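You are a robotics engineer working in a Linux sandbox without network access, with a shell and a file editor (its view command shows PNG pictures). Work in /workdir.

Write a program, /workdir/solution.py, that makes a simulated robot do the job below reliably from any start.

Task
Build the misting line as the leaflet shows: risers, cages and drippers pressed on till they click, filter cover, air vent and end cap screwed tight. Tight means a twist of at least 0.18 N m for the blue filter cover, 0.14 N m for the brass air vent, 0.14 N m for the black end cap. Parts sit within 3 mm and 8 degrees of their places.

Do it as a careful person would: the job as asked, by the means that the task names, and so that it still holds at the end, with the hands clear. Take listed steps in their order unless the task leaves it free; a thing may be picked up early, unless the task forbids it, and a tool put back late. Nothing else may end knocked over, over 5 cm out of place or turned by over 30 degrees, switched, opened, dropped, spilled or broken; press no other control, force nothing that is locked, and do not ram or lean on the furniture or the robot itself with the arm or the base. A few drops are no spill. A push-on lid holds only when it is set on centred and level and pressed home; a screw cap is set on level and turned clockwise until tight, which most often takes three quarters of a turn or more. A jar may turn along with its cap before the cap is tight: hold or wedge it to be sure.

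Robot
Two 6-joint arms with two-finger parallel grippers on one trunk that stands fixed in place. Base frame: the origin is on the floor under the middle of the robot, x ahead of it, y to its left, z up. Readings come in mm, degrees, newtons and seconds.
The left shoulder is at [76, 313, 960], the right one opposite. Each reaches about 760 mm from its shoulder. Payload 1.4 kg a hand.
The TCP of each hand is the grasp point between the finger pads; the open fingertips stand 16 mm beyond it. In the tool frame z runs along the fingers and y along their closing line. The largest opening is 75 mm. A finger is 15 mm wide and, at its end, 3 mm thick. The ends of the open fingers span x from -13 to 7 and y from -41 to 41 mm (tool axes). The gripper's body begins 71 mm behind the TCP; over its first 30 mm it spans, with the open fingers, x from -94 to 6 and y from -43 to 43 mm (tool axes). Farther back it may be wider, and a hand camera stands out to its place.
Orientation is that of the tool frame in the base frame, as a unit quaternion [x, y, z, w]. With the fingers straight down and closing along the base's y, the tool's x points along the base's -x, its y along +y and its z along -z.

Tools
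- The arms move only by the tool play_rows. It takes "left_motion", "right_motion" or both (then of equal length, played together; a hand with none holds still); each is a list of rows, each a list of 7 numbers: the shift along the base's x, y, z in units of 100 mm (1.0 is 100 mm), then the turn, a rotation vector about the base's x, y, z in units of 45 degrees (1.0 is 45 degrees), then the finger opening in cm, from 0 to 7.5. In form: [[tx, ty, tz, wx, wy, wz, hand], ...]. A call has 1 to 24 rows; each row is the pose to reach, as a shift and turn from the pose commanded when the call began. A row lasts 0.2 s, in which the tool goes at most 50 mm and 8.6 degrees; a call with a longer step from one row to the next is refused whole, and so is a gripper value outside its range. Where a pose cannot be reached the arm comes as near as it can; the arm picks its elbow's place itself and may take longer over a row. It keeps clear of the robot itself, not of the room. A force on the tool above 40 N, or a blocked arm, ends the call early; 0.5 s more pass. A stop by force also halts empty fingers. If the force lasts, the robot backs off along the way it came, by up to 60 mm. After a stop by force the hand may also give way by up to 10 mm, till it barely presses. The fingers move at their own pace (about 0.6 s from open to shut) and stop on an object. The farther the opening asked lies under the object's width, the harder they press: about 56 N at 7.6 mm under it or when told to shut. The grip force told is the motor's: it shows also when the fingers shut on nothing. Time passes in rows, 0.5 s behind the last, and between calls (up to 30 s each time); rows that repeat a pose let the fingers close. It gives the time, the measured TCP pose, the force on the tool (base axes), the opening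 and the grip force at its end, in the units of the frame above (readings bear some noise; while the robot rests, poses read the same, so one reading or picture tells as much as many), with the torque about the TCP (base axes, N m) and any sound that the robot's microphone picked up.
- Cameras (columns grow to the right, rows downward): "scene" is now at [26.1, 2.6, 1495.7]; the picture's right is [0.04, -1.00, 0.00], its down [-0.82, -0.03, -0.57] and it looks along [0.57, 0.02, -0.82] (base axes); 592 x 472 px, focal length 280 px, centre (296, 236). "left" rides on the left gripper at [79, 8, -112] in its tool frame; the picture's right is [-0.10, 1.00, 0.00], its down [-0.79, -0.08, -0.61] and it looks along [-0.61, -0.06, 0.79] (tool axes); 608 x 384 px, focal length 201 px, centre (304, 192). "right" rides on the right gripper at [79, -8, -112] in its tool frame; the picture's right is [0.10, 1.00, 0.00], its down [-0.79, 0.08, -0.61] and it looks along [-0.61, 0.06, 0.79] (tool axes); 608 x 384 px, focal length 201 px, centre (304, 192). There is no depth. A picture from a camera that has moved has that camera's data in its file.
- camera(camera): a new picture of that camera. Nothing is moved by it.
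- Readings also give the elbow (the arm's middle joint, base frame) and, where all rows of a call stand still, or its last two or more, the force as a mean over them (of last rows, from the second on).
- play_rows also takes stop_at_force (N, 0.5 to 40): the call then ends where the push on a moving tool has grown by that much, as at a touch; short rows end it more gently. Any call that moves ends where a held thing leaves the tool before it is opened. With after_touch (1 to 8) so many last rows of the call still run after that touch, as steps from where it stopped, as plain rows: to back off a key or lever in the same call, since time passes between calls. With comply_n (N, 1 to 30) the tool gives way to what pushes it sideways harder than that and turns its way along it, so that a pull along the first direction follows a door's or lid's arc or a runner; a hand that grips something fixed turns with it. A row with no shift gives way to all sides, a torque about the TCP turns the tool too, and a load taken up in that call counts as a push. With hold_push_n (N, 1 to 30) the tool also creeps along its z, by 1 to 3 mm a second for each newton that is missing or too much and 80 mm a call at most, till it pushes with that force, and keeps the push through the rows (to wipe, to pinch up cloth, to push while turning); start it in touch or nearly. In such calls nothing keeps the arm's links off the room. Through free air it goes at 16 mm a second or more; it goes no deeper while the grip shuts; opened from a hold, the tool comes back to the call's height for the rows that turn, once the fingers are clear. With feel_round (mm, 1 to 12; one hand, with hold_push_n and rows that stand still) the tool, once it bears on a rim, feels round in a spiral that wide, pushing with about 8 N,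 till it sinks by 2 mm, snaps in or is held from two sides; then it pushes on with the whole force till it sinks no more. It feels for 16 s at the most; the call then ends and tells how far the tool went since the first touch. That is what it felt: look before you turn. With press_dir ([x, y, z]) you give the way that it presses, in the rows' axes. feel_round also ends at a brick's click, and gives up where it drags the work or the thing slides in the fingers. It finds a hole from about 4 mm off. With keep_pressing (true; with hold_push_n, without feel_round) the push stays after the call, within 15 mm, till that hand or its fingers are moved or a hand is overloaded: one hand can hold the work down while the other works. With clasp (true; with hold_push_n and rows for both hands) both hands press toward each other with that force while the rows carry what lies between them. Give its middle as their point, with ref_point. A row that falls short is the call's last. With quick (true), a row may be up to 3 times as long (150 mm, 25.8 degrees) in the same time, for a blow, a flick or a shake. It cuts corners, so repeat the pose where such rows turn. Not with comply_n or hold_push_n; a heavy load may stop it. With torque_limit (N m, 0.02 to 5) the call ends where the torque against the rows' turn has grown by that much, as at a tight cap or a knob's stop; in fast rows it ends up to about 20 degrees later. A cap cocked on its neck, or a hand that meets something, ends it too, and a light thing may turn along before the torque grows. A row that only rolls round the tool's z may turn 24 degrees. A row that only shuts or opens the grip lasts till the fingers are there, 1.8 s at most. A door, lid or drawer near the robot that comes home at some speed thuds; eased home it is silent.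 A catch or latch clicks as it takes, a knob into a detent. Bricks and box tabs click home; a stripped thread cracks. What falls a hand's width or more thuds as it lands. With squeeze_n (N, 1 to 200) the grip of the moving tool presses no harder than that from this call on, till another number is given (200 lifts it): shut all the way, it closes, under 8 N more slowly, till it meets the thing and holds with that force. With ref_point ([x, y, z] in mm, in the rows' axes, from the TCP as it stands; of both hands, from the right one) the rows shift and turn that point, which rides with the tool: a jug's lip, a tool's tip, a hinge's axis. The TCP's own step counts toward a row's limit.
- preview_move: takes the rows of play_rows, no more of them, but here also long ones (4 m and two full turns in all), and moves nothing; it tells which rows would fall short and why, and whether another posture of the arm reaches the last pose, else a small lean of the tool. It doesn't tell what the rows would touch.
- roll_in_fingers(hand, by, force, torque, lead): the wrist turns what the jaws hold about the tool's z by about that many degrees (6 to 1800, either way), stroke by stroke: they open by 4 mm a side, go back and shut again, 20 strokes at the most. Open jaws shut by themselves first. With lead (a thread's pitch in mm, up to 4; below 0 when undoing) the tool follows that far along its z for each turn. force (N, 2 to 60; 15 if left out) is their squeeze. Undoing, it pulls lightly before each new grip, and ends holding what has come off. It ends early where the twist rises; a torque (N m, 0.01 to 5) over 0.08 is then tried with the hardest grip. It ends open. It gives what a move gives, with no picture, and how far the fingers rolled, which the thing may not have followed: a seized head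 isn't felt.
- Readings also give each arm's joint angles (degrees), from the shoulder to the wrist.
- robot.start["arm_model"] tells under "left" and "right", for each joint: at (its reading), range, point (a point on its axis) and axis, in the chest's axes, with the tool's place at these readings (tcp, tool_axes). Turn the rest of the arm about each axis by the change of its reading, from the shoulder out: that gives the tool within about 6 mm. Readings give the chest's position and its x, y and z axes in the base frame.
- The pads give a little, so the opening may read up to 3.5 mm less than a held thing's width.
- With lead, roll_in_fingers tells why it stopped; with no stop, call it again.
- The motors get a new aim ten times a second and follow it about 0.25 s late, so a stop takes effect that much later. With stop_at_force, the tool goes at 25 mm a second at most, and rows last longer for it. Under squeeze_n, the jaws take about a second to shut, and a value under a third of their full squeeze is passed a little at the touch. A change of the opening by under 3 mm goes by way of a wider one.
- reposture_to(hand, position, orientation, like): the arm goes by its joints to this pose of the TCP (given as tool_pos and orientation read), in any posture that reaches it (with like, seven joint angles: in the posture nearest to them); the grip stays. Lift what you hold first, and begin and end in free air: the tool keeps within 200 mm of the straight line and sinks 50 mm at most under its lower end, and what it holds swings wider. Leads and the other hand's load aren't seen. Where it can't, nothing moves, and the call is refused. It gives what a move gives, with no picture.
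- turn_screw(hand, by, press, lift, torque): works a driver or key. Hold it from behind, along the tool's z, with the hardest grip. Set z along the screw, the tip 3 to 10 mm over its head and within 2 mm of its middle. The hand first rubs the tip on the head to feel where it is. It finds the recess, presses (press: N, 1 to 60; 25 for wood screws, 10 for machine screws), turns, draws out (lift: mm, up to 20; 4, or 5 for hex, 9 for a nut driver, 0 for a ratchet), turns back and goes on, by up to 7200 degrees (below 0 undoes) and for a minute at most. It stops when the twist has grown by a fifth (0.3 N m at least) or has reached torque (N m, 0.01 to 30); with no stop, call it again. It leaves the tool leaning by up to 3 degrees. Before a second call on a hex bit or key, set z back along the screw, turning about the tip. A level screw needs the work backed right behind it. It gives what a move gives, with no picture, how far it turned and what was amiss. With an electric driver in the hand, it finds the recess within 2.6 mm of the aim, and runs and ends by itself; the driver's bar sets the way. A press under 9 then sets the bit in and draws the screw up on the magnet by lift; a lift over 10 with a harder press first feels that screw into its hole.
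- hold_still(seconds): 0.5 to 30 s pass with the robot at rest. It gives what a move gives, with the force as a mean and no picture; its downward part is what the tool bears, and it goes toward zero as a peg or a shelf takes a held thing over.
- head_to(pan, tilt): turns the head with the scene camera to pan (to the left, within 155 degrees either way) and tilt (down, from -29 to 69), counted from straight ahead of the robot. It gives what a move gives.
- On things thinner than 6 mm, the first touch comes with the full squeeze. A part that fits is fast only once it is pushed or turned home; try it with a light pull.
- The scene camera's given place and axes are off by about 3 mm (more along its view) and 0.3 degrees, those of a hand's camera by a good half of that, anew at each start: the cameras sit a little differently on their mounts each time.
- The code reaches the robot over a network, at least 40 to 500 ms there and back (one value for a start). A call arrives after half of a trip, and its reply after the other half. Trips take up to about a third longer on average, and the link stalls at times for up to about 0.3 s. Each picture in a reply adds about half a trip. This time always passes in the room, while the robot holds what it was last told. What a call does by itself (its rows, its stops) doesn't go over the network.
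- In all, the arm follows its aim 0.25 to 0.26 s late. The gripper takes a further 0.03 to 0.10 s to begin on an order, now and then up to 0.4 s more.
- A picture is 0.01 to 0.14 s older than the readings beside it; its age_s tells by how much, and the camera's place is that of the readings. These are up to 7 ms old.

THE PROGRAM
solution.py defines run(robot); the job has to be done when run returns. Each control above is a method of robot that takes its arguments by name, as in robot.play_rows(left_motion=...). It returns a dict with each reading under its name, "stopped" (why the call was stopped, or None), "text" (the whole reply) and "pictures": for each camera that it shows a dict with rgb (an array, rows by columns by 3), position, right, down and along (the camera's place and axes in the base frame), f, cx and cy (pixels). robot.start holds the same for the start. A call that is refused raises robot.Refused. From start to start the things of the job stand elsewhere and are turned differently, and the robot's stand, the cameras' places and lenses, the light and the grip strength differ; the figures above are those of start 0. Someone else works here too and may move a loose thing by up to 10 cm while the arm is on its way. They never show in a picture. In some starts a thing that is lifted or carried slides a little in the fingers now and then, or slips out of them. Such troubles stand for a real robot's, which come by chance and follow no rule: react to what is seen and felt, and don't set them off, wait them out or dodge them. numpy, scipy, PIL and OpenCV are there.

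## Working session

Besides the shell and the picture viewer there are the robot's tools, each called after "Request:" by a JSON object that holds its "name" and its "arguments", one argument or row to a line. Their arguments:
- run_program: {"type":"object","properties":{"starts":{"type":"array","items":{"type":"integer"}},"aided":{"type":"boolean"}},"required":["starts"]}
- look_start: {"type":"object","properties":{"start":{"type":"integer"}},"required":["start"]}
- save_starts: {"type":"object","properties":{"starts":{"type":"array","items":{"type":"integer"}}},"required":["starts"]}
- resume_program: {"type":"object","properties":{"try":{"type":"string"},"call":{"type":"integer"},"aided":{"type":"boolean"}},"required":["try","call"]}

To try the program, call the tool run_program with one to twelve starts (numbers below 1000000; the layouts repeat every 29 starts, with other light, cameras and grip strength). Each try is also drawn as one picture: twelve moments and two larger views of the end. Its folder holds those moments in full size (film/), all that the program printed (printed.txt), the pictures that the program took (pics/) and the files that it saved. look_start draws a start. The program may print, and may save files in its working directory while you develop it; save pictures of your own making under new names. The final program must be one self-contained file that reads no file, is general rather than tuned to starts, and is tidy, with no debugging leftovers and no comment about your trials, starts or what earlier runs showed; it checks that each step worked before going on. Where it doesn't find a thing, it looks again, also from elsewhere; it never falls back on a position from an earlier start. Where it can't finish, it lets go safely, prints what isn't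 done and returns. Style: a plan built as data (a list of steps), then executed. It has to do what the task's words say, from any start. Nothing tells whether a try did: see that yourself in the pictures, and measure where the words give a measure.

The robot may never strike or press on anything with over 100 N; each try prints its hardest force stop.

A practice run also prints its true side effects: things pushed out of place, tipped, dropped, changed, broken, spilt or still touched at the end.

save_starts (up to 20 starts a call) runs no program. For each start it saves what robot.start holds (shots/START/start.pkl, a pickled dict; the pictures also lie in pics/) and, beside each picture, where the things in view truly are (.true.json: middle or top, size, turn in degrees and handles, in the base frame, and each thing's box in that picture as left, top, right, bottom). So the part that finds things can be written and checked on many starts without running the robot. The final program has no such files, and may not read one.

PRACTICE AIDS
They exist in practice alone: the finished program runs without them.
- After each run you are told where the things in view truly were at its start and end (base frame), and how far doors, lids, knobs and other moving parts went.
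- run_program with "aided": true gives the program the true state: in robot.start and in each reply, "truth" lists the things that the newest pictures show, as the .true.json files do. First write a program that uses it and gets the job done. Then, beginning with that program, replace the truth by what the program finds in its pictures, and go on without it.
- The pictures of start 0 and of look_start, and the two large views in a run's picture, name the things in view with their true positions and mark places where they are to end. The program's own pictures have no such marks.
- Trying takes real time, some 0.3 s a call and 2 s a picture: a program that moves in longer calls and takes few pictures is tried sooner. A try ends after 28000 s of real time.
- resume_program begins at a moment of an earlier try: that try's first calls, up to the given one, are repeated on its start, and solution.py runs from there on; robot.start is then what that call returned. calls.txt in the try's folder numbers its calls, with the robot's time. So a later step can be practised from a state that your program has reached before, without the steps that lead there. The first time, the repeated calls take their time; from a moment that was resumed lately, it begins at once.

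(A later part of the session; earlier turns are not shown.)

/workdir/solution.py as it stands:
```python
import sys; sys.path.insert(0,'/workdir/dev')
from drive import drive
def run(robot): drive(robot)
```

```bash
cd /workdir; cat dev/src/3_vision.py dev/src/5_arm.py
```

```text
# ---------------------------------------------------------------- pictures

CHANNELS = np.array([[0.577, 0.577, 0.577], [1.2, 0, -1.2], [-0.7, 1.4, -0.7]], np.float32)

# The stretches of outline that a picture should show of one body: place, normal, the colour step
# across it, which side the body lies on, and how the place follows a small move of the body.
Outline = namedtuple("Outline", "uv normal step side slope")
Fit = namedtuple("Fit", "score twist info pull")
FINGERS = (0, 1)    # the numbers of the hands' fingers among the solids


def picture_pose(picture):
    u, _, v = np.linalg.svd(np.c_[picture["right"], picture["down"], picture["along"]])
    return pose(picture["position"], u @ v)


class View:
    """A picture, with its colours balanced on the table's top."""

    def __init__(self, picture, camera):
        self.camera, self.pose, self.f = camera, camera.pose, picture["f"]
        self.centre = np.array([picture["cx"], picture["cy"]]) - 0.5
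        self.corner = np.array(picture["rgb"].shape[1::-1]) - 1
        self.rgb = self.balanced(np.asarray(picture["rgb"], np.float32))
        self.light = cv2.GaussianBlur((self.rgb / 255) ** 2.2, (0, 0), 0.6)
        self.slopes, self.solids = {}, []

    def balanced(self, rgb):
        tone = np.log((rgb[2::4, 2::4] + 1) / TABLE_TOP)
        rays = self.rays(np.argwhere(tone[..., 0] < np.inf)[:, ::-1] * 4 + 2).reshape(tone.shape)
        floor = self.pose[:3, 3] + rays * (TABLE - self.pose[2, 3]) / np.minimum(rays[..., 2:], -0.01)
        table = (np.abs(floor[..., :2] - [550, 0]) < [200, 500]).all(2)
        gain = np.zeros(3)
        for tint, bright in ((0.35, 0.55), (0.15, 0.4), (0.09, 0.35)):
            plain = table & (np.ptp(tone - gain, axis=2) < tint) & (np.abs((tone - gain).mean(2)) < bright)
            gain = np.median(tone[plain], axis=0) if plain.sum() > 60 else gain
        near = cv2.GaussianBlur(np.dstack([(tone - gain) * plain[..., None], plain]), (0, 0), 5)
        gain = gain + near[..., :3] / (near[..., 3:] + 0.03)
        return rgb * cv2.resize(np.exp(-gain).astype(np.float32), rgb.shape[1::-1])

    def project(self, points):
        c = (points - self.pose[:3, 3]) @ self.pose[:3, :3]
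        return c[..., :2] / np.maximum(c[..., 2:], 1) * self.f + self.centre, c[..., 2]

    def shows(self, points):
        uv, ahead = self.project(points)
        return (ahead > 20).all() and (uv > 0).all() and (uv < self.corner).all()

    def rays(self, uv):
        return unit(np.c_[(uv - self.centre) / self.f, np.ones(len(uv))]) @ self.pose[:3, :3].T

    def slope(self, points, T):
        """Pixels that points move by, for a small shift and turn of the frame T."""
        c = carry(inverse(self.pose), points)
        lens = np.concatenate([np.broadcast_to(np.eye(2), (len(c), 2, 2)), -(c[:, :2] / c[:, 2:])[:, :, None]], 2)
        shift = lens * (self.f / c[:, 2, None, None]) @ self.pose[:3, :3].T @ T[:3, :3]
        return np.concatenate([shift, np.cross(carry(inverse(T), points)[:, None], shift)], 2)

    def match(self, line, uv, reach):
        """Offset along the normal, and quality, of the edge that lies nearest to each place."""
        s = np.arange(-reach - 0.5, reach + 0.6, 0.5)
        at, along = uv[:, None] + s[:, None] * line.normal[:, None], line.normal[:, None, ::-1] * [1, -1]
        light = sum(cv2.remap(self.light, (at + k * along).astype(np.float32), None, cv2.INTER_CUBIC,
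                              borderMode=cv2.BORDER_REPLICATE) for k in (-1, 0, 1))
        light = np.maximum(light / 3, 1e-5)
        seen, wanted = 255 * light ** (1 / 2.2) @ CHANNELS.T, line.step @ CHANNELS.T
        quality = likeness(seen[:, 2:] - seen[:, :-2], wanted[:, None], 0.12)
        edge = np.einsum("nsc,nc->ns", light[:, 2:] - light[:, :-2], wanted @ CHANNELS / (light.mean(1) + 0.01) ** 0.55)
        peak = (edge[:, 1:-1] >= edge[:, :-2]) & (edge[:, 1:-1] > edge[:, 2:])
        rank = peak * quality[:, 1:-1] * np.exp(-1.4 * (s[2:-2] / reach) ** 2)
        i, j = np.arange(len(uv)), rank.argmax(1) + 1
        a, b, c = edge[i, j - 1], edge[i, j], edge[i, j + 1]
        offset = s[j + 1] + 0.25 * np.clip((a - c) / np.minimum(a - 2 * b + c, -1e-9), -1, 1)
        before, after = light[i, j - 1].mean(1), light[i, j + 3].mean(1)
        bloom = 0.3 * (after - before) / (after + before)       # bright things look larger than they are
        return offset + bloom, quality[i, j] * (rank.max(1) > 0.02)

    def search(self, line, cov, rng, tries=400):
        """The move of a body, within cov, that lays its outline best on the picture's edges."""
        some = rng.permutation(len(line.uv))[:250]
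        uv, normal, wanted = line.uv[some], line.normal[some].astype(np.float32), line.step[some] @ CHANNELS.T
        values, vectors = np.linalg.eigh(cov)
        root = vectors * np.sqrt(np.abs(values))
        slope = (line.slope[some] @ root).reshape(-1, 6).T
        blur = np.sqrt((slope ** 2).sum() / len(uv)) / 2
        best, width = np.zeros((1, 6)), 1.3
        for count in (tries, tries // 2, tries // 3, tries // 4):
            z = np.vstack([best, best[rng.integers(len(best), size=count)] + width * rng.normal(size=(count, 6))])
            x, y = np.clip(uv + 0.5 + (z @ slope).reshape(len(z), -1, 2), 0, self.corner).astype(int).transpose(2, 0, 1)
            both = self.gradients(int(np.clip(blur * width, 1, 4)))[y, x]
            across = both[..., :3] * normal[:, :1] + both[..., 3:] * normal[:, 1:]
            fits = likeness(across, wanted.astype(np.float32), 0.15, np.linalg.norm(both, axis=2))
            best, width = z[np.argsort(0.002 * (z * z).sum(1) - fits.mean(1))[:6]], width * 0.42
        return root @ best[0]

    def gradients(self, blur):
        if blur not in self.slopes:
            down, right = np.gradient(cv2.GaussianBlur(self.rgb @ CHANNELS.T, (0, 0), blur) * 2 * blur, axis=(0, 1))
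            self.slopes[blur] = np.dstack([right, down])
        return self.slopes[blur]

    def settle(self, line, twist, cov):
        """Fits a body's outline from a first guess; also tells how much the picture knows of its pose."""
        rows = np.einsum("nk,nkj->nj", line.normal, line.slope)
        rows = np.c_[rows, 0.15 * line.side, 0.06 * line.normal]    # the whole outline may be swollen or displaced
        prior = np.eye(9)
        prior[:6, :6] = np.linalg.inv(cov + spread(0.02, 0.02, 0.02, 0.02))
        x = np.r_[twist, 0, 0, 0]
        for reach, tolerance in ((2.5, 1.2), (2, 0.7), (1.5, 0.5), (1.5, 0.4)):
            shift = line.slope @ x[:6]
            offset, quality = self.match(line, line.uv + shift, reach)
            offset += (shift * line.normal).sum(1)
            for _ in range(2):
                weight = quality / (1 + ((offset - rows @ x) / tolerance / 1.5) ** 2) ** 2
                weight *= min(1, 120 / (weight.sum() + 1)) / 0.35 ** 2
                info, pull = rows.T * weight @ rows, rows.T * weight @ offset
                x = np.linalg.solve(info + prior, pull)
        close = np.minimum(quality / 0.5, 1) * np.exp(-((offset - rows @ x) / 0.8) ** 2)
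        through = info[:6, 6:] @ np.linalg.inv(info[6:, 6:] + np.eye(3))
        return Fit(close @ contrast(line) / (contrast(line).sum() + 100), x[:6],
                   info[:6, :6] - through @ info[6:, :6], pull[:6] - through @ pull[6:])

    def fit(self, line, cov, rng, enough=0.62):
        best = self.settle(line, np.zeros(6), cov)
        if best.score < enough:
            best = max(best, self.settle(line, self.search(line, cov, rng), cov), key=lambda fit: fit.score)
        return best


def contrast(line):
    return np.minimum(np.linalg.norm(line.step, axis=1), 70)


def likeness(seen, wanted, share, strength=None):
    """0 to 1: how well a colour gradient agrees with the expected step."""
    size = np.linalg.norm(wanted, axis=-1)
    along = np.maximum((seen * wanted).sum(-1) / size, 0)
    strength = np.linalg.norm(seen, axis=-1) if strength is None else strength
    return (along / (strength + 2)) ** 2 * np.tanh(along / (4 + share * size))


def nearness(rgb, colour, luma=0.3, chroma=None):
    """0 to 1 for each pixel: how near it is to the colour."""
    colour = np.log(np.add(colour, 12, dtype=np.float32))
    d = np.log(rgb + 12) - colour
    mean, chroma = d.mean(-1), chroma or 0.08 + 0.45 * colour.std(-1)
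    return np.exp(-0.5 * (((d - mean[..., None]) ** 2).sum(-1) / chroma ** 2 + (mean / luma) ** 2))


def resemblance(rgb, colour):
    """0 to 1 for each pixel: how much more it looks like the colour than like the table."""
    near = nearness(rgb, colour)
    return near / (near + nearness(rgb, TABLE_TOP, 0.25, 0.06) + 0.15)


def cast(solids, eye, rays):
    """Distance, number and colour of the first of the solids, (pieces, pose), that each ray meets."""
    depth = np.where(rays[:, 2] < -0.02, (TABLE - eye[2]) / np.minimum(rays[:, 2], -0.02), 1e4)
    who, rgb = np.full(len(rays), -1), np.tile(np.array(TABLE_TOP, float), (len(rays), 1))
    for number, (pieces, T) in enumerate(solids):
        o, d = carry(inverse(T), eye), rays @ T[:3, :3]
        for piece in pieces:
            to = piece.middle - o
            clear = to @ to - piece.size ** 2
            near = np.flatnonzero(d @ to > (np.sqrt(clear) if clear > 0 else -np.inf))
            if len(near):
                t, colour, normal = piece.hit(o, d[near])
                first = t < depth[near]
                near = near[first]
                depth[near], who[near] = t[first], number
                rgb[near] = colour[first] * (0.72 + piece.sky * normal[first] @ T[2, :3])[:, None]
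    return depth, who, rgb


def outlines(view, solids, numbers):
    """For each numbered solid, the Outline that the view should show, or None."""
    eye, points, tangents, owner = view.pose[:3, 3], [np.zeros((0, 3))], [np.zeros((0, 3))], []
    for number in numbers:
        pieces, T = solids[number]
        o = carry(inverse(T), eye)
        for piece in pieces:
            distance = max(np.linalg.norm(piece.middle - o) - piece.size / 2, 40)
            step = np.clip(piece.size * view.f / distance / 6, 1.2, 3.5) * distance / view.f
            for p, t in piece.outline(o, step):
                points.append(carry(T, p))
                tangents.append(t @ T[:3, :3].T)
                owner += [number] * len(p)
    points, tangents, owner = np.vstack(points), np.vstack(tangents), np.array(owner, int)
    uv, ahead = view.project(points)
    keep = (ahead > 20) & (uv > 4).all(1) & (uv < view.corner - 4).all(1)
    points, tangents, owner, uv = points[keep], tangents[keep], owner[keep], uv[keep]
    normal = unit(view.project(points + 0.01 * tangents)[0] - uv)[:, ::-1] * [-1, 1]
    across = uv + np.array([-1.6, -0.4, 0.4, 1.6])[:, None, None] * normal
    depth, who, rgb = (a.reshape(4, len(uv), *a.shape[1:]) for a in cast(solids, eye, view.rays(across.reshape(-1, 2))))
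    distance, step = np.linalg.norm(points - eye, axis=1), rgb[2] - rgb[1]
    size, crowd = np.linalg.norm(step, axis=1), np.linalg.norm(rgb[[0, 3]] - rgb[[1, 2]], axis=2).max(0)
    side = 1.0 * (who[1] == owner) - (who[2] == owner)
    clean = ((np.abs(depth[1:3].min(0) - distance) < 2 + 0.03 * distance) & (who[1:3] == owner).any(0)
             & (size > np.where(side, 14, 0.33 * np.linalg.norm(rgb[1:3], axis=2).max(0))) & (crowd < 0.45 * size))
    clean &= ~((who[1:3] != owner) & np.isin(who[1:3], FINGERS)).any(0)
    found = []
    for number in numbers:
        k = clean & (owner == number)
        found.append(Outline(uv[k], normal[k], step[k], side[k], view.slope(points[k], solids[number][1]))
                     if k.sum() >= 8 else None)
    return found


# ---------------------------------------------------------------- the arms

JOINTS = [0, 1, 3, 4, 5, 6]     # the third of the seven readings belongs to no joint
FRICTION = np.radians([0.13, 0.45, 0.15, 0.2, 0.2, 0.15])       # how far each joint trails its aim
STIFFNESS = np.array([80, 80, 80, 10, 10, 10])      # N m per radian
STRETCHED, BENT = 22 * DEG, 42 * DEG        # the elbow's angle where reach ends, and with reach to spare


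class Chain:
    """The nominal kinematics of one arm."""

    def __init__(self, start, side):
        model = start["arm_model"][side]
        chest = pose(start["chest position"], np.transpose(start["chest axes"]))
        self.zero, self.limits = np.radians(model["at"])[JOINTS], np.radians(model["range"])[JOINTS]
        self.points = carry(chest, model["point"])[JOINTS]
        self.axes = unit(np.array(model["axis"])[JOINTS] @ chest[:3, :3].T)
        u, _, v = np.linalg.svd(chest[:3, :3] @ np.transpose(model["tool_axes"]))
        self.tool = pose(carry(chest, model["tcp"]), u @ v)
        self.span = np.linalg.norm(np.diff(self.points[1:4], axis=0), axis=1).sum()

    def forward(self, q):
        """The tool's pose, and a point on each joint's axis with its direction."""
        R, t, points, axes = np.eye(3), np.zeros(3), [], []
        for point, axis, angle in zip(self.points, self.axes, q - self.zero):
            points.append(R @ point + t)
            axes.append(R @ axis)
            R = R @ rot(axis * angle)
            t = points[-1] - R @ point
        return pose(t, R) @ self.tool, np.array(points), np.array(axes)

    def solve(self, T, q=None):
        """Joint angles for a pose, or None."""
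        if q is None:
            q = np.array([self.heading(T[:3, 3]) * self.axes[0, 2], 0.7, 1.4, 0.5, 1.57, 0])
        if np.linalg.norm(carry(T @ inverse(self.tool), self.points[3]) - self.points[1]) > self.span + 110:
            return None
        weight = np.array([1, 1, 1, 200, 200, 200])
        for _ in range(16):
            now, points, axes = self.forward(q)
            error = gap(now, T) * weight
            if np.abs(error).max() < 0.03:
                return q
            J = np.c_[np.cross(axes, now[:3, 3] - points), axes].T * weight[:, None]
            step = np.linalg.solve(J.T @ J + 4 * np.eye(6), J.T @ error)
            q = np.clip(q + step * min(1, 0.5 / np.abs(step).max()), *self.limits.T)
        return None

    def heading(self, point):
        return np.arctan2(*(point - self.points[0])[1::-1])

    def weights(self, q):
        """The torque of gravity on each joint, roughly, in N m."""
        tool, points, axes = self.forward(q)
        masses = [(2, points[1:3].mean(0), 1.3), (3, points[2:4].mean(0), 1.0), (4, points[4], 0.4),
                  (5, points[5], 0.35), (6, carry(tool, [-35, 0, -95]), 0.75)]
        levers = np.cross(axes, UP)
        return sum(0.00981 * kg * (np.arange(6) < n) * (levers * (at - points)).sum(1) for n, at, kg in masses)


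class Arm:
    """Where one hand truly is: its readings, and the joints' offset, play and sag and the stand's shift."""

    parent, known = None, True
    PLAY = 0.12 * DEG

    def __init__(self, world, start, side):
        self.world, self.side, self.chain = world, side, Chain(start, side)
        self.slot, self.errors = world.enrol(self, 21), np.zeros(21)
        self.errors[15] = 0.4 * DEG
        world.cov[self.slot, self.slot] = np.diag(np.r_[
            np.radians([0.4, 0.6, 0.7, 2.5, 1.2, 2.5]), [self.PLAY] * 6, np.radians([0, 0.06, 0.1, 0.3, 0.3, 0.3]),
            7, 7, 5] ** 2)
        self.fingers, self.camera, self.load = Body(world, "fingers"), Body(world, "camera"), None
        self.fingers.put(self, np.eye(4), np.zeros((6, 6)))
        self.q, self.width, self.bias, self.pictures = np.radians(start[side + "_joint angles"])[JOINTS], None, 0, 0
        self.update(start)
        R = self.reading[:3, :3].T @ picture_pose(start["pictures"][side])[:3, :3]
        self.mount = pose((79, 7.7 if side == "left" else -7.7, -112.4), R)
        self.camera.put(self, self.mount, spread(1.2, 2.2, 0.2, 0.2))
        self.opening, self.lead, self.gripped = self.width, np.zeros(6), None
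        world.arms.append(self)

    def update(self, reply):
        """Takes in the readings of a reply; joints that have moved have a new play."""
        side, cov = self.side, self.world.cov
        self.told = pose(reply[side + "_tool_pos"], Rotation.from_quat(reply[side + "_orientation"]).as_matrix())
        self.reading = pose(self.bias + np.zeros(3)) @ self.told
        self.force, self.torque = np.array(reply[side + "_force"]), np.array(reply[side + "_torque"])
        before, self.q = self.q, np.radians(reply[side + "_joint angles"])[JOINTS]
        travel = np.abs(self.q - before)
        kept, play = np.exp(-travel / (1.5 * DEG)), self.slot.start + np.arange(6, 12)
        self.errors[6:12] *= kept
        cov[play] *= kept[:, None]
        cov[:, play] *= kept
        cov[play, play] += (1 - kept ** 2) * self.PLAY ** 2
        cov[play - 6, play - 6] += travel * (0.08 * DEG) ** 2
        if self.width is None or abs(reply[side + "_width"] - self.width) > 0.15:
            self.width = reply[side + "_width"]
            self.fingers.pieces, self.rest = hand_shape(self.width)
        self.refresh()

    def pictured(self, picture):
        """A picture's own pose is the newest reading; it also shows the bias of the others."""
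        self.reading = picture_pose(picture) @ inverse(self.mount)
        self.pictures += 1
        self.bias = self.bias + (self.reading[:3, 3] - self.told[:3, 3] - self.bias) / min(self.pictures, 10)
        self.refresh()

    def bend(self, q):
        return self.errors[:6] + self.errors[6:12] + self.errors[12:18] * self.chain.weights(q)

    def refresh(self):
        bent, self.joints, self.axes = self.chain.forward(self.q + self.bend(self.q))
        self.joints += self.errors[18:]
        self.pose = pose(self.errors[18:]) @ bent @ inverse(self.chain.forward(self.q)[0]) @ self.reading

    def nudge(self, step):
        self.errors += step
        self.refresh()

    def jacobian(self):
        J, twists = np.zeros((6, len(self.world.cov))), np.c_[np.cross(self.joints, self.axes), self.axes].T
        J[:, self.slot] = np.c_[twists, twists, twists * self.chain.weights(self.q), np.eye(6, 3)]
        return J

    def solids(self):
        return [(self.rest, self.pose), ([rod(VAGUE, *self.joints[i:i + 2], 55) for i in (1, 2)], np.eye(4))]

    def pose_at(self, q):
        return pose(self.errors[18:]) @ self.chain.forward(q + self.bend(q))[0]

    def angles(self, T, near=None, margin=1.0):
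        """The joint readings at which the hand truly has the pose T, or None if that is too near a limit."""
        q = self.chain.solve(pose(-self.errors[18:]) @ T, None if near is None else near + self.bend(near))
        if q is not None:
            q = q - self.bend(q - self.bend(q))
            low, high = self.chain.limits.T + margin * np.radians([[3, 3, 3, 3, 8, 3], [-3, -3, -3, -3, -8, -3]])
            if (q > low).all() and (q < high).all() and (margin < 0 or q[2] > STRETCHED + margin * 6 * DEG):
                return q
        return None

    def here(self):
        q = self.angles(self.pose, self.q, margin=-1)
        return self.q if q is None else q

    def aims(self, path, gain):
        """The present aim of the joints, and those along a path, which lead it by what friction takes."""
        q, lead = self.here(), self.lead
        aims = [q + lead]
        for goal in path:
            lead = np.clip(lead + gain * (goal - q), -FRICTION, FRICTION)
            aims.append(goal + lead)
            q = goal
        return aims

    def along(self, q, poses, margin=0.1):
        """Joint readings from q on through a list of poses, or None."""
        path = [q]
        for T in poses:
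            path.append(self.angles(T, path[-1], margin))
            if path[-1] is None:
                return None
        return path[1:]

    def straight(self, q, target, speed=30, margin=0.3):
        start = self.pose_at(q)
        step = gap(start, target)
        rows = max(np.linalg.norm(step[:3]) / speed, np.linalg.norm(step[3:]) / (6.5 * DEG))
        return self.along(q, [moved(start, share * step) for share in eased(rows)], margin)

    def sweep(self, q, goal, arch=0):
        """Joint readings along an even turn of all joints from q to goal, on a way that arches up by so much."""
        def at(share):
            return self.nodded(q + (goal - q) * share, arch * np.sin(np.pi * share))

        poses = [self.chain.forward(at(share))[0] for share in np.linspace(0, 1, 7)]
        steps = np.array([gap(a, b) for a, b in zip(poses, poses[1:])])
        rows = 6 * max(np.linalg.norm(steps[:, :3], axis=1).max() / 36,
                       np.linalg.norm(steps[:, 3:], axis=1).max() / (6.5 * DEG))
        return [at(share) for share in eased(rows)]

    def nodded(self, q, rise):
        """Joint readings with the hand that much higher, by the shoulder alone: no other joint can stick."""
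        tool, points, axes = self.chain.forward(q)
        return q + np.eye(6)[1] * rise / np.cross(axes[1], tool[:3, 3] - points[1])[2]

    def strain(self, q, force):
        """How far the joints' aims must lead q for the hand to push down with that force at the pinch."""
        tool, points, axes = self.chain.forward(q)
        return np.cross(axes, carry(tool, PINCH) - points) @ -UP * force / 1000 / STIFFNESS

    def hold(self, part, local, canted=False):
        """The fingers have centred the part between them. It can still slide, and turn about the pinch."""
        def play(slide, side, roll, pitch):
            at_pinch = adjoint(pose(UP * GRIPS[part.kind][0]))
            return at_pinch @ np.diag([slide, side, slide, roll * DEG, pitch * DEG, 0]) ** 2 @ at_pinch.T

        if canted:
            part.put(self, local, play(1.5, 1.5, 5, 5), play(3, 3, 12, 12))
        else:
            up = unit(local[:3, 2] * [1, 0, 1])
            part.put(self, pose(local[:3, 3] * [1, 0, 1], np.c_[np.cross([0, 1, 0], up), [0, 1, 0], up]),
                     play(0.6, 0.25, 1.0, 1.5), play(2.5, 0.2, 1.0, 6))
        self.load, self.gripped, part.fitted = part, part.local, False

    def points(self, width=None):
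        """Points on the hand and on what it holds, in the tool's frame."""
        points = [hand_points(round(self.width if width is None else width), self.mount[1, 3])]
        if self.load:
            points.append(self.load.corners(self.load.local))
        return np.vstack(points)


def eased(rows):
    """Shares of a way, at most 1 / rows apart, that start and end gently."""
    steps = np.array([0.5] + [1] * max(int(rows), 1) + [0.6, 0.25])
    return steps.cumsum() / steps.sum()
```

```bash
cd /workdir; cp tmp/final_v6.py solution.py; grep -n -i "DEV\|note(\|open(\|pickle\|truth" solution.py
```

```text
99:    """The covariance of a pose, from deviations in mm and degrees."""
```

Request:
{"name": "run_program", "arguments": {
  "starts": [6003,6004,6005,6006,6007,6008,6010,6011,6012,6013,6014,6015]
}}

```text
start 6003: the program ran to its end; ended at 2421 s after 1052 calls; force stops 0; side effects: none; picture: runs/050_start6003/film.png
truly, at the start (base frame, mm): orange nozzle middle [513.0, -68.0, 768.0], turned -105.0 degrees; white spinner middle [406.0, 112.0, 745.0], turned -91.0 degrees; orange nozzle middle [502.0, -109.0, 768.0], turned -105.0 degrees; white spinner middle [388.0, 34.0, 745.0], turned -104.0 degrees; orange nozzle middle [491.0, -151.0, 768.0], turned -105.0 degrees; white spinner middle [430.0, 24.0, 745.0], turned -83.0 degrees; filter screen middle [544.0, 382.0, 775.0], turned -108.0 degrees; rubber seal middle [475.0, 265.0, 758.0], turned -81.0 degrees; green riser middle [495.0, 97.0, 790.0], turned -98.0 degrees; grey cage middle [418.0, -250.0, 761.0], turned -77.0 degrees; yellow riser middle [508.0, 186.0, 790.0], turned -98.0 degrees; grey cage middle [585.0, -282.0, 761.0], turned -56.0 degrees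; blue riser middle [502.0, 141.0, 790.0], turned -98.0 degrees; grey cage middle [664.0, -251.0, 761.0], turned -77.0 degrees; red dripper middle [489.0, 52.0, 764.0], turned -98.0 degrees; red dripper middle [482.0, 8.0, 764.0], turned -98.0 degrees
truly, at the end (base frame, mm): orange nozzle middle [625.0, -20.0, 881.0], turned -107.0 degrees; white spinner middle [625.0, -20.0, 892.0], turned -115.0 degrees; orange nozzle middle [625.0, 40.0, 881.0], turned -85.0 degrees; white spinner middle [626.0, 100.0, 892.0], turned -84.0 degrees; orange nozzle middle [626.0, 100.0, 881.0], turned -78.0 degrees; white spinner middle [625.0, 41.0, 892.0], turned -69.0 degrees; rubber seal middle [625.0, 230.0, 797.0], turned -89.0 degrees; green riser middle [625.0, 100.0, 833.0], turned -94.0 degrees; grey cage middle [625.0, 100.0, 888.0], turned -38.0 degrees; yellow riser middle [625.0, 40.0, 833.0], turned -109.0 degrees; grey cage middle [625.0, 40.0, 888.0], turned -27.0 degrees; blue riser middle [625.0, -20.0, 833.0], turned -117.0 degrees; grey cage middle [625.0, -20.0, 888.0], turned -53.0 degrees; red dripper middle [625.0, -115.0, 807.0], turned -121.0 degrees; red dripper middle [625.0, -73.0, 807.0], turned -113.0 degrees; blue filter cover middle [625.0, 230.0, 839.0], turned -114.0 degrees
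The misting line is built.

start 6004: the program ran to its end; ended at 1922 s after 1087 calls; force stops 0; side effects: none; picture: runs/050_start6004/film.png
truly, at the start (base frame, mm): orange nozzle middle [552.0, -110.0, 768.0], turned -116.0 degrees; white spinner middle [414.0, 91.0, 745.0], turned -78.0 degrees; orange nozzle middle [533.0, -148.0, 768.0], turned -116.0 degrees; white spinner middle [406.0, 160.0, 745.0], turned -116.0 degrees; orange nozzle middle [514.0, -187.0, 768.0], turned -116.0 degrees; white spinner middle [432.0, 12.0, 745.0], turned -95.0 degrees; filter screen middle [489.0, 341.0, 775.0], turned -86.0 degrees; rubber seal middle [513.0, 277.0, 758.0], turned -88.0 degrees; green riser middle [496.0, 82.0, 790.0], turned -99.0 degrees; grey cage middle [415.0, -183.0, 761.0], turned -106.0 degrees; yellow riser middle [509.0, 171.0, 790.0], turned -99.0 degrees; grey cage middle [599.0, -278.0, 761.0], turned -65.0 degrees; blue riser middle [502.0, 126.0, 790.0], turned -99.0 degrees; grey cage middle [711.0, -186.0, 761.0], turned -68.0 degrees; red dripper middle [489.0, 37.0, 764.0], turned -99.0 degrees; red dripper middle [482.0, -7.0, 764.0], turned -99.0 degrees
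truly, at the end (base frame, mm): orange nozzle middle [625.0, 100.0, 881.0], turned -96.0 degrees; white spinner middle [626.0, 40.0, 892.0], turned -71.0 degrees; orange nozzle middle [626.0, 40.0, 881.0], turned -97.0 degrees; white spinner middle [626.0, -20.0, 892.0], turned -144.0 degrees; orange nozzle middle [626.0, -20.0, 881.0], turned -103.0 degrees; white spinner middle [626.0, 100.0, 892.0], turned -77.0 degrees; rubber seal middle [624.0, 230.0, 797.0], turned -118.0 degrees; green riser middle [625.0, 100.0, 833.0], turned -91.0 degrees; grey cage middle [625.0, 100.0, 888.0], turned -72.0 degrees; yellow riser middle [625.0, 40.0, 833.0], turned -107.0 degrees; grey cage middle [625.0, 40.0, 888.0], turned -37.0 degrees; blue riser middle [625.0, -20.0, 833.0], turned -115.0 degrees; grey cage middle [625.0, -20.0, 888.0], turned -38.0 degrees; red dripper middle [625.0, -115.0, 807.0], turned -126.0 degrees; red dripper middle [625.0, -73.0, 807.0], turned -111.0 degrees; blue filter cover middle [625.0, 230.0, 839.0], turned -144.0 degrees
The misting line is built.

start 6005: the program ran to its end; ended at 2293 s after 1020 calls; force stops 0; side effects: none; picture: runs/050_start6005/film.png
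truly, at the start (base frame, mm): orange nozzle middle [502.0, -115.0, 768.0], turned -66.0 degrees; white spinner middle [416.0, 104.0, 745.0], turned -100.0 degrees; orange nozzle middle [520.0, -154.0, 768.0], turned -66.0 degrees; white spinner middle [417.0, 42.0, 745.0], turned -87.0 degrees; orange nozzle middle [537.0, -194.0, 768.0], turned -66.0 degrees; white spinner middle [482.0, -48.0, 745.0], turned -115.0 degrees; filter screen middle [552.0, 381.0, 775.0], turned -98.0 degrees; rubber seal middle [458.0, 277.0, 758.0], turned -130.0 degrees; green riser middle [507.0, 98.0, 790.0], turned -78.0 degrees; grey cage middle [400.0, -185.0, 761.0], turned -94.0 degrees; yellow riser middle [488.0, 185.0, 790.0], turned -78.0 degrees; grey cage middle [573.0, -298.0, 761.0], turned -58.0 degrees; blue riser middle [497.0, 142.0, 790.0], turned -78.0 degrees; grey cage middle [780.0, -279.0, 761.0], turned -100.0 degrees; red dripper middle [517.0, 54.0, 764.0], turned -78.0 degrees; red dripper middle [526.0, 10.0, 764.0], turned -78.0 degrees
truly, at the end (base frame, mm): orange nozzle middle [625.0, 100.0, 881.0], turned -43.0 degrees; white spinner middle [626.0, -20.0, 892.0], turned -122.0 degrees; orange nozzle middle [625.0, 40.0, 881.0], turned -46.0 degrees; white spinner middle [624.0, 40.0, 892.0], turned -75.0 degrees; orange nozzle middle [626.0, -20.0, 881.0], turned -52.0 degrees; white spinner middle [626.0, 100.0, 892.0], turned -95.0 degrees; rubber seal middle [624.0, 230.0, 797.0], turned -133.0 degrees; green riser middle [625.0, 100.0, 833.0], turned -74.0 degrees; grey cage middle [625.0, 100.0, 888.0], turned -58.0 degrees; yellow riser middle [625.0, 40.0, 833.0], turned -89.0 degrees; grey cage middle [625.0, 40.0, 888.0], turned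 -27.0 degrees; blue riser middle [625.0, -20.0, 833.0], turned -98.0 degrees; grey cage middle [625.0, -20.0, 888.0], turned -75.0 degrees; red dripper middle [625.0, -115.0, 807.0], turned -124.0 degrees; red dripper middle [625.0, -73.0, 807.0], turned -89.0 degrees; blue filter cover middle [625.0, 230.0, 839.0], turned -82.0 degrees
end cap: the end cap isn't where it was
The misting line is built.

start 6006: the program ran to its end; ended at 2171 s after 1036 calls; force stops 0; side effects: none; picture: runs/050_start6006/film.png
truly, at the start (base frame, mm): orange nozzle middle [511.0, -164.0, 768.0], turned -94.0 degrees; white spinner middle [406.0, 21.0, 745.0], turned -91.0 degrees; orange nozzle middle [507.0, -207.0, 768.0], turned -94.0 degrees; white spinner middle [430.0, -28.0, 745.0], turned -93.0 degrees; orange nozzle middle [504.0, -250.0, 768.0], turned -94.0 degrees; white spinner middle [426.0, -73.0, 745.0], turned -111.0 degrees; filter screen middle [644.0, 332.0, 775.0], turned -53.0 degrees; rubber seal middle [549.0, 218.0, 758.0], turned -91.0 degrees; green riser middle [512.0, 49.0, 790.0], turned -102.0 degrees; grey cage middle [426.0, -194.0, 761.0], turned -64.0 degrees; yellow riser middle [531.0, 137.0, 790.0], turned -102.0 degrees; grey cage middle [704.0, -270.0, 761.0], turned -100.0 degrees; blue riser middle [522.0, 93.0, 790.0], turned -102.0 degrees; grey cage middle [528.0, -317.0, 761.0], turned -79.0 degrees; red dripper middle [503.0, 5.0, 764.0], turned -102.0 degrees; red dripper middle [494.0, -39.0, 764.0], turned -102.0 degrees
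truly, at the end (base frame, mm): orange nozzle middle [626.0, 50.0, 881.0], turned -74.0 degrees; white spinner middle [626.0, 49.0, 892.0], turned -75.0 degrees; orange nozzle middle [626.0, -70.0, 881.0], turned -83.0 degrees; white spinner middle [626.0, -70.0, 892.0], turned -108.0 degrees; orange nozzle middle [626.0, -10.0, 881.0], turned -73.0 degrees; white spinner middle [626.0, -10.0, 892.0], turned -116.0 degrees; rubber seal middle [624.0, 180.0, 797.0], turned -93.0 degrees; green riser middle [625.0, 50.0, 833.0], turned -98.0 degrees; grey cage middle [625.0, 50.0, 888.0], turned -35.0 degrees; yellow riser middle [625.0, -10.0, 833.0], turned -112.0 degrees; grey cage middle [625.0, -70.0, 888.0], turned -68.0 degrees; blue riser middle [625.0, -70.0, 833.0], turned -120.0 degrees; grey cage middle [625.0, -10.0, 888.0], turned -51.0 degrees; red dripper middle [625.0, -165.0, 807.0], turned -130.0 degrees; red dripper middle [625.0, -123.0, 807.0], turned -114.0 degrees; blue filter cover middle [625.0, 180.0, 839.0], turned -91.0 degrees
end cap: the end cap isn't where it was
The misting line is built.

start 6007: the program ran to its end; ended at 1972 s after 1072 calls; force stops 0; side effects: none; picture: runs/050_start6007/film.png
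truly, at the start (base frame, mm): orange nozzle middle [509.0, -102.0, 768.0], turned -98.0 degrees; white spinner middle [450.0, 137.0, 745.0], turned -96.0 degrees; orange nozzle middle [503.0, -145.0, 768.0], turned -98.0 degrees; white spinner middle [439.0, 43.0, 745.0], turned -66.0 degrees; orange nozzle middle [496.0, -188.0, 768.0], turned -98.0 degrees; white spinner middle [450.0, -17.0, 745.0], turned -79.0 degrees; filter screen middle [570.0, 262.0, 775.0], turned -77.0 degrees; rubber seal middle [505.0, 277.0, 758.0], turned -95.0 degrees; green riser middle [499.0, 100.0, 790.0], turned -90.0 degrees; grey cage middle [403.0, -243.0, 761.0], turned -95.0 degrees; yellow riser middle [500.0, 190.0, 790.0], turned -90.0 degrees; grey cage middle [455.0, -270.0, 761.0], turned -130.0 degrees; blue riser middle [499.0, 145.0, 790.0], turned -90.0 degrees; grey cage middle [784.0, -182.0, 761.0], turned -62.0 degrees; red dripper middle [499.0, 55.0, 764.0], turned -90.0 degrees; red dripper middle [499.0, 10.0, 764.0], turned -90.0 degrees
truly, at the end (base frame, mm): orange nozzle middle [626.0, 40.0, 881.0], turned -83.0 degrees; white spinner middle [626.0, -21.0, 892.0], turned -118.0 degrees; orange nozzle middle [626.0, 100.0, 881.0], turned -74.0 degrees; white spinner middle [626.0, 40.0, 892.0], turned -57.0 degrees; orange nozzle middle [625.0, -21.0, 881.0], turned -86.0 degrees; white spinner middle [625.0, 100.0, 892.0], turned -60.0 degrees; rubber seal middle [625.0, 230.0, 797.0], turned -98.0 degrees; green riser middle [625.0, 100.0, 833.0], turned -86.0 degrees; grey cage middle [625.0, 100.0, 888.0], turned -56.0 degrees; yellow riser middle [625.0, 40.0, 833.0], turned -100.0 degrees; grey cage middle [625.0, 40.0, 888.0], turned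 -103.0 degrees; blue riser middle [625.0, -20.0, 833.0], turned -109.0 degrees; grey cage middle [625.0, -20.0, 888.0], turned -51.0 degrees; red dripper middle [625.0, -115.0, 807.0], turned -123.0 degrees; red dripper middle [625.0, -73.0, 807.0], turned -103.0 degrees; blue filter cover middle [625.0, 230.0, 839.0], turned -96.0 degrees
cover: the cover isn't where it was
cover: the cover isn't where it was
cover: no cover is in sight
The misting line is built.

start 6008: the program ran to its end; ended at 2142 s after 1070 calls; force stops 0; side effects: none; picture: runs/050_start6008/film.png
truly, at the start (base frame, mm): orange nozzle middle [487.0, -127.0, 768.0], turned -91.0 degrees; white spinner middle [389.0, 110.0, 745.0], turned -88.0 degrees; orange nozzle middle [487.0, -170.0, 768.0], turned -91.0 degrees; white spinner middle [446.0, 127.0, 745.0], turned -79.0 degrees; orange nozzle middle [486.0, -213.0, 768.0], turned -91.0 degrees; white spinner middle [390.0, -23.0, 745.0], turned -65.0 degrees; filter screen middle [551.0, 232.0, 775.0], turned -95.0 degrees; rubber seal middle [459.0, 283.0, 758.0], turned -91.0 degrees; green riser middle [522.0, 72.0, 790.0], turned -94.0 degrees; grey cage middle [454.0, -273.0, 761.0], turned -106.0 degrees; yellow riser middle [527.0, 162.0, 790.0], turned -94.0 degrees; grey cage middle [520.0, -301.0, 761.0], turned -79.0 degrees; blue riser middle [525.0, 117.0, 790.0], turned -94.0 degrees; grey cage middle [694.0, -177.0, 761.0], turned -117.0 degrees; red dripper middle [519.0, 27.0, 764.0], turned -94.0 degrees; red dripper middle [516.0, -18.0, 764.0], turned -94.0 degrees
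truly, at the end (base frame, mm): orange nozzle middle [626.0, 40.0, 881.0], turned -76.0 degrees; white spinner middle [626.0, 40.0, 892.0], turned -84.0 degrees; orange nozzle middle [626.0, 99.0, 881.0], turned -58.0 degrees; white spinner middle [626.0, -20.0, 892.0], turned -101.0 degrees; orange nozzle middle [626.0, -20.0, 881.0], turned -75.0 degrees; white spinner middle [626.0, 99.0, 892.0], turned -41.0 degrees; rubber seal middle [625.0, 230.0, 797.0], turned -95.0 degrees; green riser middle [625.0, 100.0, 833.0], turned -88.0 degrees; grey cage middle [625.0, 100.0, 888.0], turned -71.0 degrees; yellow riser middle [625.0, 40.0, 833.0], turned -102.0 degrees; grey cage middle [625.0, 40.0, 888.0], turned -48.0 degrees; blue riser middle [625.0, -20.0, 833.0], turned -109.0 degrees; grey cage middle [625.0, -20.0, 888.0], turned -96.0 degrees; red dripper middle [625.0, -115.0, 807.0], turned -124.0 degrees; red dripper middle [625.0, -73.0, 807.0], turned -103.0 degrees; blue filter cover middle [625.0, 230.0, 839.0], turned -77.0 degrees
green nozzle: the nozzle doesn't go home
The misting line is built.

start 6010: the program ran to its end; ended at 2395 s after 1130 calls; force stops 0; side effects: none; picture: runs/050_start6010/film.png
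truly, at the start (base frame, mm): orange nozzle middle [501.0, -75.0, 768.0], turned -82.0 degrees; white spinner middle [426.0, 103.0, 745.0], turned -91.0 degrees; orange nozzle middle [507.0, -118.0, 768.0], turned -82.0 degrees; white spinner middle [392.0, 51.0, 745.0], turned -71.0 degrees; orange nozzle middle [513.0, -160.0, 768.0], turned -82.0 degrees; white spinner middle [412.0, -3.0, 745.0], turned -88.0 degrees; filter screen middle [559.0, 320.0, 775.0], turned -91.0 degrees; rubber seal middle [421.0, 250.0, 758.0], turned -83.0 degrees; green riser middle [527.0, 96.0, 790.0], turned -81.0 degrees; grey cage middle [474.0, -242.0, 761.0], turned -119.0 degrees; yellow riser middle [514.0, 185.0, 790.0], turned -81.0 degrees; grey cage middle [558.0, -272.0, 761.0], turned -88.0 degrees; blue riser middle [521.0, 141.0, 790.0], turned -81.0 degrees; grey cage middle [656.0, -234.0, 761.0], turned -114.0 degrees; red dripper middle [534.0, 52.0, 764.0], turned -81.0 degrees; red dripper middle [541.0, 7.0, 764.0], turned -81.0 degrees
truly, at the end (base frame, mm): orange nozzle middle [625.0, -20.0, 881.0], turned -84.0 degrees; white spinner middle [625.0, -20.0, 892.0], turned -116.0 degrees; orange nozzle middle [626.0, 100.0, 881.0], turned -59.0 degrees; white spinner middle [626.0, 41.0, 892.0], turned -55.0 degrees; orange nozzle middle [626.0, 40.0, 881.0], turned -59.0 degrees; white spinner middle [626.0, 100.0, 892.0], turned -66.0 degrees; rubber seal middle [624.0, 230.0, 797.0], turned -83.0 degrees; green riser middle [625.0, 100.0, 833.0], turned -78.0 degrees; grey cage middle [625.0, 100.0, 888.0], turned -86.0 degrees; yellow riser middle [625.0, 40.0, 833.0], turned -92.0 degrees; grey cage middle [625.0, 40.0, 888.0], turned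 -61.0 degrees; blue riser middle [625.0, -20.0, 833.0], turned -102.0 degrees; grey cage middle [625.0, -20.0, 888.0], turned -95.0 degrees; red dripper middle [625.0, -115.0, 807.0], turned -111.0 degrees; red dripper middle [625.0, -73.0, 807.0], turned -92.0 degrees; blue filter cover middle [625.0, 230.0, 839.0], turned -118.0 degrees
blue spinner: the spinner doesn't go in
The misting line is built.

start 6011: the program ran to its end; ended at 1896 s after 1022 calls; force stops 0; side effects: none; picture: runs/050_start6011/film.png
truly, at the start (base frame, mm): orange nozzle middle [488.0, -52.0, 768.0], turned -92.0 degrees; white spinner middle [430.0, 136.0, 745.0], turned -75.0 degrees; orange nozzle middle [487.0, -95.0, 768.0], turned -92.0 degrees; white spinner middle [390.0, 21.0, 745.0], turned -81.0 degrees; orange nozzle middle [485.0, -138.0, 768.0], turned -92.0 degrees; white spinner middle [423.0, 174.0, 745.0], turned -106.0 degrees; filter screen middle [488.0, 338.0, 775.0], turned -119.0 degrees; rubber seal middle [398.0, 240.0, 758.0], turned -87.0 degrees; green riser middle [499.0, 119.0, 790.0], turned -100.0 degrees; grey cage middle [505.0, -202.0, 761.0], turned -71.0 degrees; yellow riser middle [514.0, 207.0, 790.0], turned -100.0 degrees; grey cage middle [588.0, -201.0, 761.0], turned -80.0 degrees; blue riser middle [507.0, 163.0, 790.0], turned -100.0 degrees; grey cage middle [677.0, -253.0, 761.0], turned -105.0 degrees; red dripper middle [491.0, 74.0, 764.0], turned -100.0 degrees; red dripper middle [484.0, 30.0, 764.0], turned -100.0 degrees
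truly, at the end (base frame, mm): orange nozzle middle [625.0, 31.0, 881.0], turned -78.0 degrees; white spinner middle [626.0, 89.0, 892.0], turned -71.0 degrees; orange nozzle middle [625.0, 90.0, 881.0], turned -70.0 degrees; white spinner middle [626.0, 151.0, 892.0], turned -55.0 degrees; orange nozzle middle [626.0, 150.0, 881.0], turned -61.0 degrees; white spinner middle [625.0, 31.0, 892.0], turned -111.0 degrees; rubber seal middle [624.0, 281.0, 797.0], turned -78.0 degrees; green riser middle [625.0, 150.0, 833.0], turned -93.0 degrees; grey cage middle [625.0, 150.0, 888.0], turned -37.0 degrees; yellow riser middle [625.0, 90.0, 833.0], turned -108.0 degrees; grey cage middle [625.0, 90.0, 888.0], turned -56.0 degrees; blue riser middle [625.0, 30.0, 833.0], turned -108.0 degrees; grey cage middle [625.0, 30.0, 888.0], turned -79.0 degrees; red dripper middle [625.0, -65.0, 807.0], turned -130.0 degrees; red dripper middle [625.0, -23.0, 807.0], turned -112.0 degrees; blue filter cover middle [625.0, 280.0, 839.0], turned -92.0 degrees
The misting line is built.

start 6012: the program ran to its end; ended at 2197 s after 1095 calls; force stops 0; side effects: none; picture: runs/050_start6012/film.png
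truly, at the start (base frame, mm): orange nozzle middle [515.0, -65.0, 768.0], turned -79.0 degrees; white spinner middle [380.0, 23.0, 745.0], turned -107.0 degrees; orange nozzle middle [523.0, -107.0, 768.0], turned -79.0 degrees; white spinner middle [432.0, 73.0, 745.0], turned -65.0 degrees; orange nozzle middle [532.0, -149.0, 768.0], turned -79.0 degrees; white spinner middle [385.0, -33.0, 745.0], turned -73.0 degrees; filter screen middle [432.0, 291.0, 775.0], turned -67.0 degrees; rubber seal middle [512.0, 264.0, 758.0], turned -65.0 degrees; green riser middle [503.0, 94.0, 790.0], turned -84.0 degrees; grey cage middle [540.0, -313.0, 761.0], turned -77.0 degrees; yellow riser middle [494.0, 183.0, 790.0], turned -84.0 degrees; grey cage middle [583.0, -229.0, 761.0], turned -78.0 degrees; blue riser middle [499.0, 138.0, 790.0], turned -84.0 degrees; grey cage middle [630.0, -300.0, 761.0], turned -92.0 degrees; red dripper middle [508.0, 49.0, 764.0], turned -84.0 degrees; red dripper middle [513.0, 4.0, 764.0], turned -84.0 degrees
truly, at the end (base frame, mm): orange nozzle middle [626.0, 40.0, 881.0], turned -64.0 degrees; white spinner middle [626.0, 40.0, 892.0], turned -91.0 degrees; orange nozzle middle [626.0, 100.0, 881.0], turned -56.0 degrees; orange nozzle middle [626.0, -20.0, 881.0], turned -68.0 degrees; white spinner middle [626.0, 99.0, 892.0], turned -48.0 degrees; rubber seal middle [624.0, 230.0, 797.0], turned -61.0 degrees; green riser middle [625.0, 100.0, 833.0], turned -80.0 degrees; grey cage middle [625.0, 100.0, 888.0], turned -40.0 degrees; yellow riser middle [625.0, 40.0, 833.0], turned -94.0 degrees; grey cage middle [625.0, -20.0, 888.0], turned -57.0 degrees; blue riser middle [625.0, -20.0, 833.0], turned -103.0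 degrees; grey cage middle [625.0, 40.0, 888.0], turned -61.0 degrees; red dripper middle [625.0, -115.0, 807.0], turned -109.0 degrees; red dripper middle [625.0, -73.0, 807.0], turned -97.0 degrees; blue filter cover middle [625.0, 230.0, 839.0], turned -99.0 degrees; brass air vent middle [625.0, 158.0, 814.0], turned -58.0 degrees
The misting line is built.

start 6013: the program ran to its end; ended at 1048 s after 490 calls; force stops 0; side effects: none; picture: runs/050_start6013/film.png
truly, at the start (base frame, mm): orange nozzle middle [511.0, -116.0, 768.0], turned -92.0 degrees; white spinner middle [463.0, 10.0, 745.0], turned -51.0 degrees; orange nozzle middle [509.0, -159.0, 768.0], turned -92.0 degrees; white spinner middle [473.0, 80.0, 745.0], turned -72.0 degrees; orange nozzle middle [508.0, -202.0, 768.0], turned -92.0 degrees; white spinner middle [419.0, -59.0, 745.0], turned -119.0 degrees; filter screen middle [545.0, 328.0, 775.0], turned -64.0 degrees; rubber seal middle [435.0, 250.0, 758.0], turned -95.0 degrees; green riser middle [537.0, 95.0, 790.0], turned -96.0 degrees; grey cage middle [415.0, -184.0, 761.0], turned -84.0 degrees; yellow riser middle [546.0, 184.0, 790.0], turned -96.0 degrees; grey cage middle [570.0, -309.0, 761.0], turned -60.0 degrees; blue riser middle [541.0, 140.0, 790.0], turned -96.0 degrees; grey cage middle [744.0, -267.0, 761.0], turned -56.0 degrees; red dripper middle [532.0, 50.0, 764.0], turned -96.0 degrees; red dripper middle [528.0, 5.0, 764.0], turned -96.0 degrees
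truly, at the end (base frame, mm): orange nozzle middle [511.0, -116.0, 768.0], turned -92.0 degrees; white spinner middle [463.0, 10.0, 745.0], turned -51.0 degrees; orange nozzle middle [509.0, -159.0, 768.0], turned -92.0 degrees; white spinner middle [473.0, 80.0, 745.0], turned -72.0 degrees; orange nozzle middle [508.0, -202.0, 768.0], turned -92.0 degrees; white spinner middle [419.0, -59.0, 745.0], turned -119.0 degrees; rubber seal middle [625.0, 229.0, 797.0], turned -93.0 degrees; green riser middle [537.0, 95.0, 790.0], turned -96.0 degrees; grey cage middle [415.0, -184.0, 761.0], turned -84.0 degrees; yellow riser middle [546.0, 184.0, 790.0], turned -96.0 degrees; grey cage middle [570.0, -309.0, 761.0], turned -60.0 degrees; blue riser middle [541.0, 140.0, 790.0], turned -96.0 degrees; grey cage middle [744.0, -267.0, 761.0], turned -56.0 degrees; red dripper middle [532.0, 50.0, 764.0], turned -96.0 degrees; red dripper middle [528.0, 5.0, 764.0], turned -96.0 degrees; blue filter cover middle [625.0, 230.0, 839.0], turned -125.0 degrees
vent: the vent has slipped out
vent: no way to bring a vent to its place
vent: no way to bring a vent to its place
vent: no way to bring a vent to its place
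vent: no way to bring a vent to its place
vent: no way to bring a vent to its place
vent: no way to bring a vent to its place
vent: no way to bring a vent to its place
vent: no way to bring a vent to its place
Not done: vent, dripper 1, dripper 2, green riser, yellow riser, blue riser, green nozzle, yellow nozzle, blue nozzle, green spinner, yellow spinner, blue spinner, green cage, yellow cage, blue cage

start 6014: the program ran to its end; ended at 1973 s after 1118 calls; force stops 0; side effects: none; picture: runs/050_start6014/film.png
truly, at the start (base frame, mm): orange nozzle middle [488.0, -83.0, 768.0], turned -77.0 degrees; white spinner middle [393.0, 13.0, 745.0], turned -80.0 degrees; orange nozzle middle [498.0, -125.0, 768.0], turned -77.0 degrees; white spinner middle [436.0, 88.0, 745.0], turned -58.0 degrees; orange nozzle middle [508.0, -166.0, 768.0], turned -77.0 degrees; white spinner middle [428.0, -29.0, 745.0], turned -65.0 degrees; filter screen middle [533.0, 218.0, 775.0], turned -128.0 degrees; rubber seal middle [414.0, 201.0, 758.0], turned -102.0 degrees; green riser middle [522.0, 70.0, 790.0], turned -70.0 degrees; grey cage middle [497.0, -290.0, 761.0], turned -126.0 degrees; yellow riser middle [491.0, 154.0, 790.0], turned -70.0 degrees; grey cage middle [581.0, -264.0, 761.0], turned -63.0 degrees; blue riser middle [507.0, 112.0, 790.0], turned -70.0 degrees; grey cage middle [766.0, -244.0, 761.0], turned -126.0 degrees; red dripper middle [538.0, 28.0, 764.0], turned -70.0 degrees; red dripper middle [554.0, -14.0, 764.0], turned -70.0 degrees
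truly, at the end (base frame, mm): orange nozzle middle [626.0, -20.0, 881.0], turned -68.0 degrees; white spinner middle [626.0, 40.0, 892.0], turned -64.0 degrees; orange nozzle middle [624.0, 100.0, 881.0], turned -51.0 degrees; orange nozzle middle [625.0, 40.0, 881.0], turned -58.0 degrees; white spinner middle [625.0, 100.0, 892.0], turned -42.0 degrees; rubber seal middle [624.0, 230.0, 797.0], turned -93.0 degrees; green riser middle [625.0, 100.0, 833.0], turned -64.0 degrees; grey cage middle [625.0, 100.0, 888.0], turned -91.0 degrees; yellow riser middle [625.0, 40.0, 833.0], turned -76.0 degrees; grey cage middle [625.0, 40.0, 888.0], turned -36.0 degrees; blue riser middle [625.0, -20.0, 833.0], turned -86.0 degrees; grey cage middle [625.0, -20.0, 888.0], turned -104.0 degrees; red dripper middle [625.0, -115.0, 807.0], turned -142.0 degrees; red dripper middle [625.0, -73.0, 807.0], turned -78.0 degrees; blue filter cover middle [625.0, 230.0, 839.0], turned -79.0 degrees; brass air vent middle [625.0, 158.0, 814.0], turned -62.0 degrees
vent: the vent isn't where it was
The misting line is built.

start 6015: the program ran to its end; ended at 1686 s after 966 calls; force stops 0; side effects: none; picture: runs/050_start6015/film.png
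truly, at the start (base frame, mm): orange nozzle middle [440.0, -168.0, 768.0], turned -60.0 degrees; white spinner middle [344.0, 41.0, 745.0], turned -62.0 degrees; orange nozzle middle [461.0, -205.0, 768.0], turned -60.0 degrees; white spinner middle [359.0, 4.0, 745.0], turned -65.0 degrees; orange nozzle middle [483.0, -242.0, 768.0], turned -60.0 degrees; white spinner middle [422.0, -70.0, 745.0], turned -110.0 degrees; filter screen middle [437.0, 282.0, 775.0], turned -84.0 degrees; rubber seal middle [395.0, 113.0, 758.0], turned -109.0 degrees; green riser middle [491.0, 39.0, 790.0], turned -81.0 degrees; grey cage middle [350.0, -223.0, 761.0], turned -62.0 degrees; yellow riser middle [477.0, 128.0, 790.0], turned -81.0 degrees; grey cage middle [451.0, -344.0, 761.0], turned -97.0 degrees; blue riser middle [484.0, 83.0, 790.0], turned -81.0 degrees; grey cage middle [560.0, -329.0, 761.0], turned -89.0 degrees; red dripper middle [498.0, -6.0, 764.0], turned -81.0 degrees; red dripper middle [505.0, -50.0, 764.0], turned -81.0 degrees
truly, at the end (base frame, mm): orange nozzle middle [576.0, 50.0, 881.0], turned -35.0 degrees; white spinner middle [574.0, -71.0, 892.0], turned -88.0 degrees; orange nozzle middle [575.0, -71.0, 881.0], turned -50.0 degrees; white spinner middle [576.0, -10.0, 892.0], turned -51.0 degrees; orange nozzle middle [576.0, -10.0, 881.0], turned -37.0 degrees; white spinner middle [576.0, 50.0, 892.0], turned -90.0 degrees; rubber seal middle [575.0, 180.0, 797.0], turned -93.0 degrees; green riser middle [575.0, 50.0, 833.0], turned -75.0 degrees; grey cage middle [575.0, 50.0, 888.0], turned -27.0 degrees; yellow riser middle [575.0, -10.0, 833.0], turned -90.0 degrees; grey cage middle [575.0, -10.0, 888.0], turned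 -61.0 degrees; blue riser middle [575.0, -70.0, 833.0], turned -99.0 degrees; grey cage middle [575.0, -70.0, 888.0], turned -62.0 degrees; red dripper middle [575.0, -165.0, 807.0], turned -156.0 degrees; red dripper middle [575.0, -123.0, 807.0], turned -91.0 degrees; blue filter cover middle [575.0, 180.0, 839.0], turned -90.0 degrees
The misting line is built.
```

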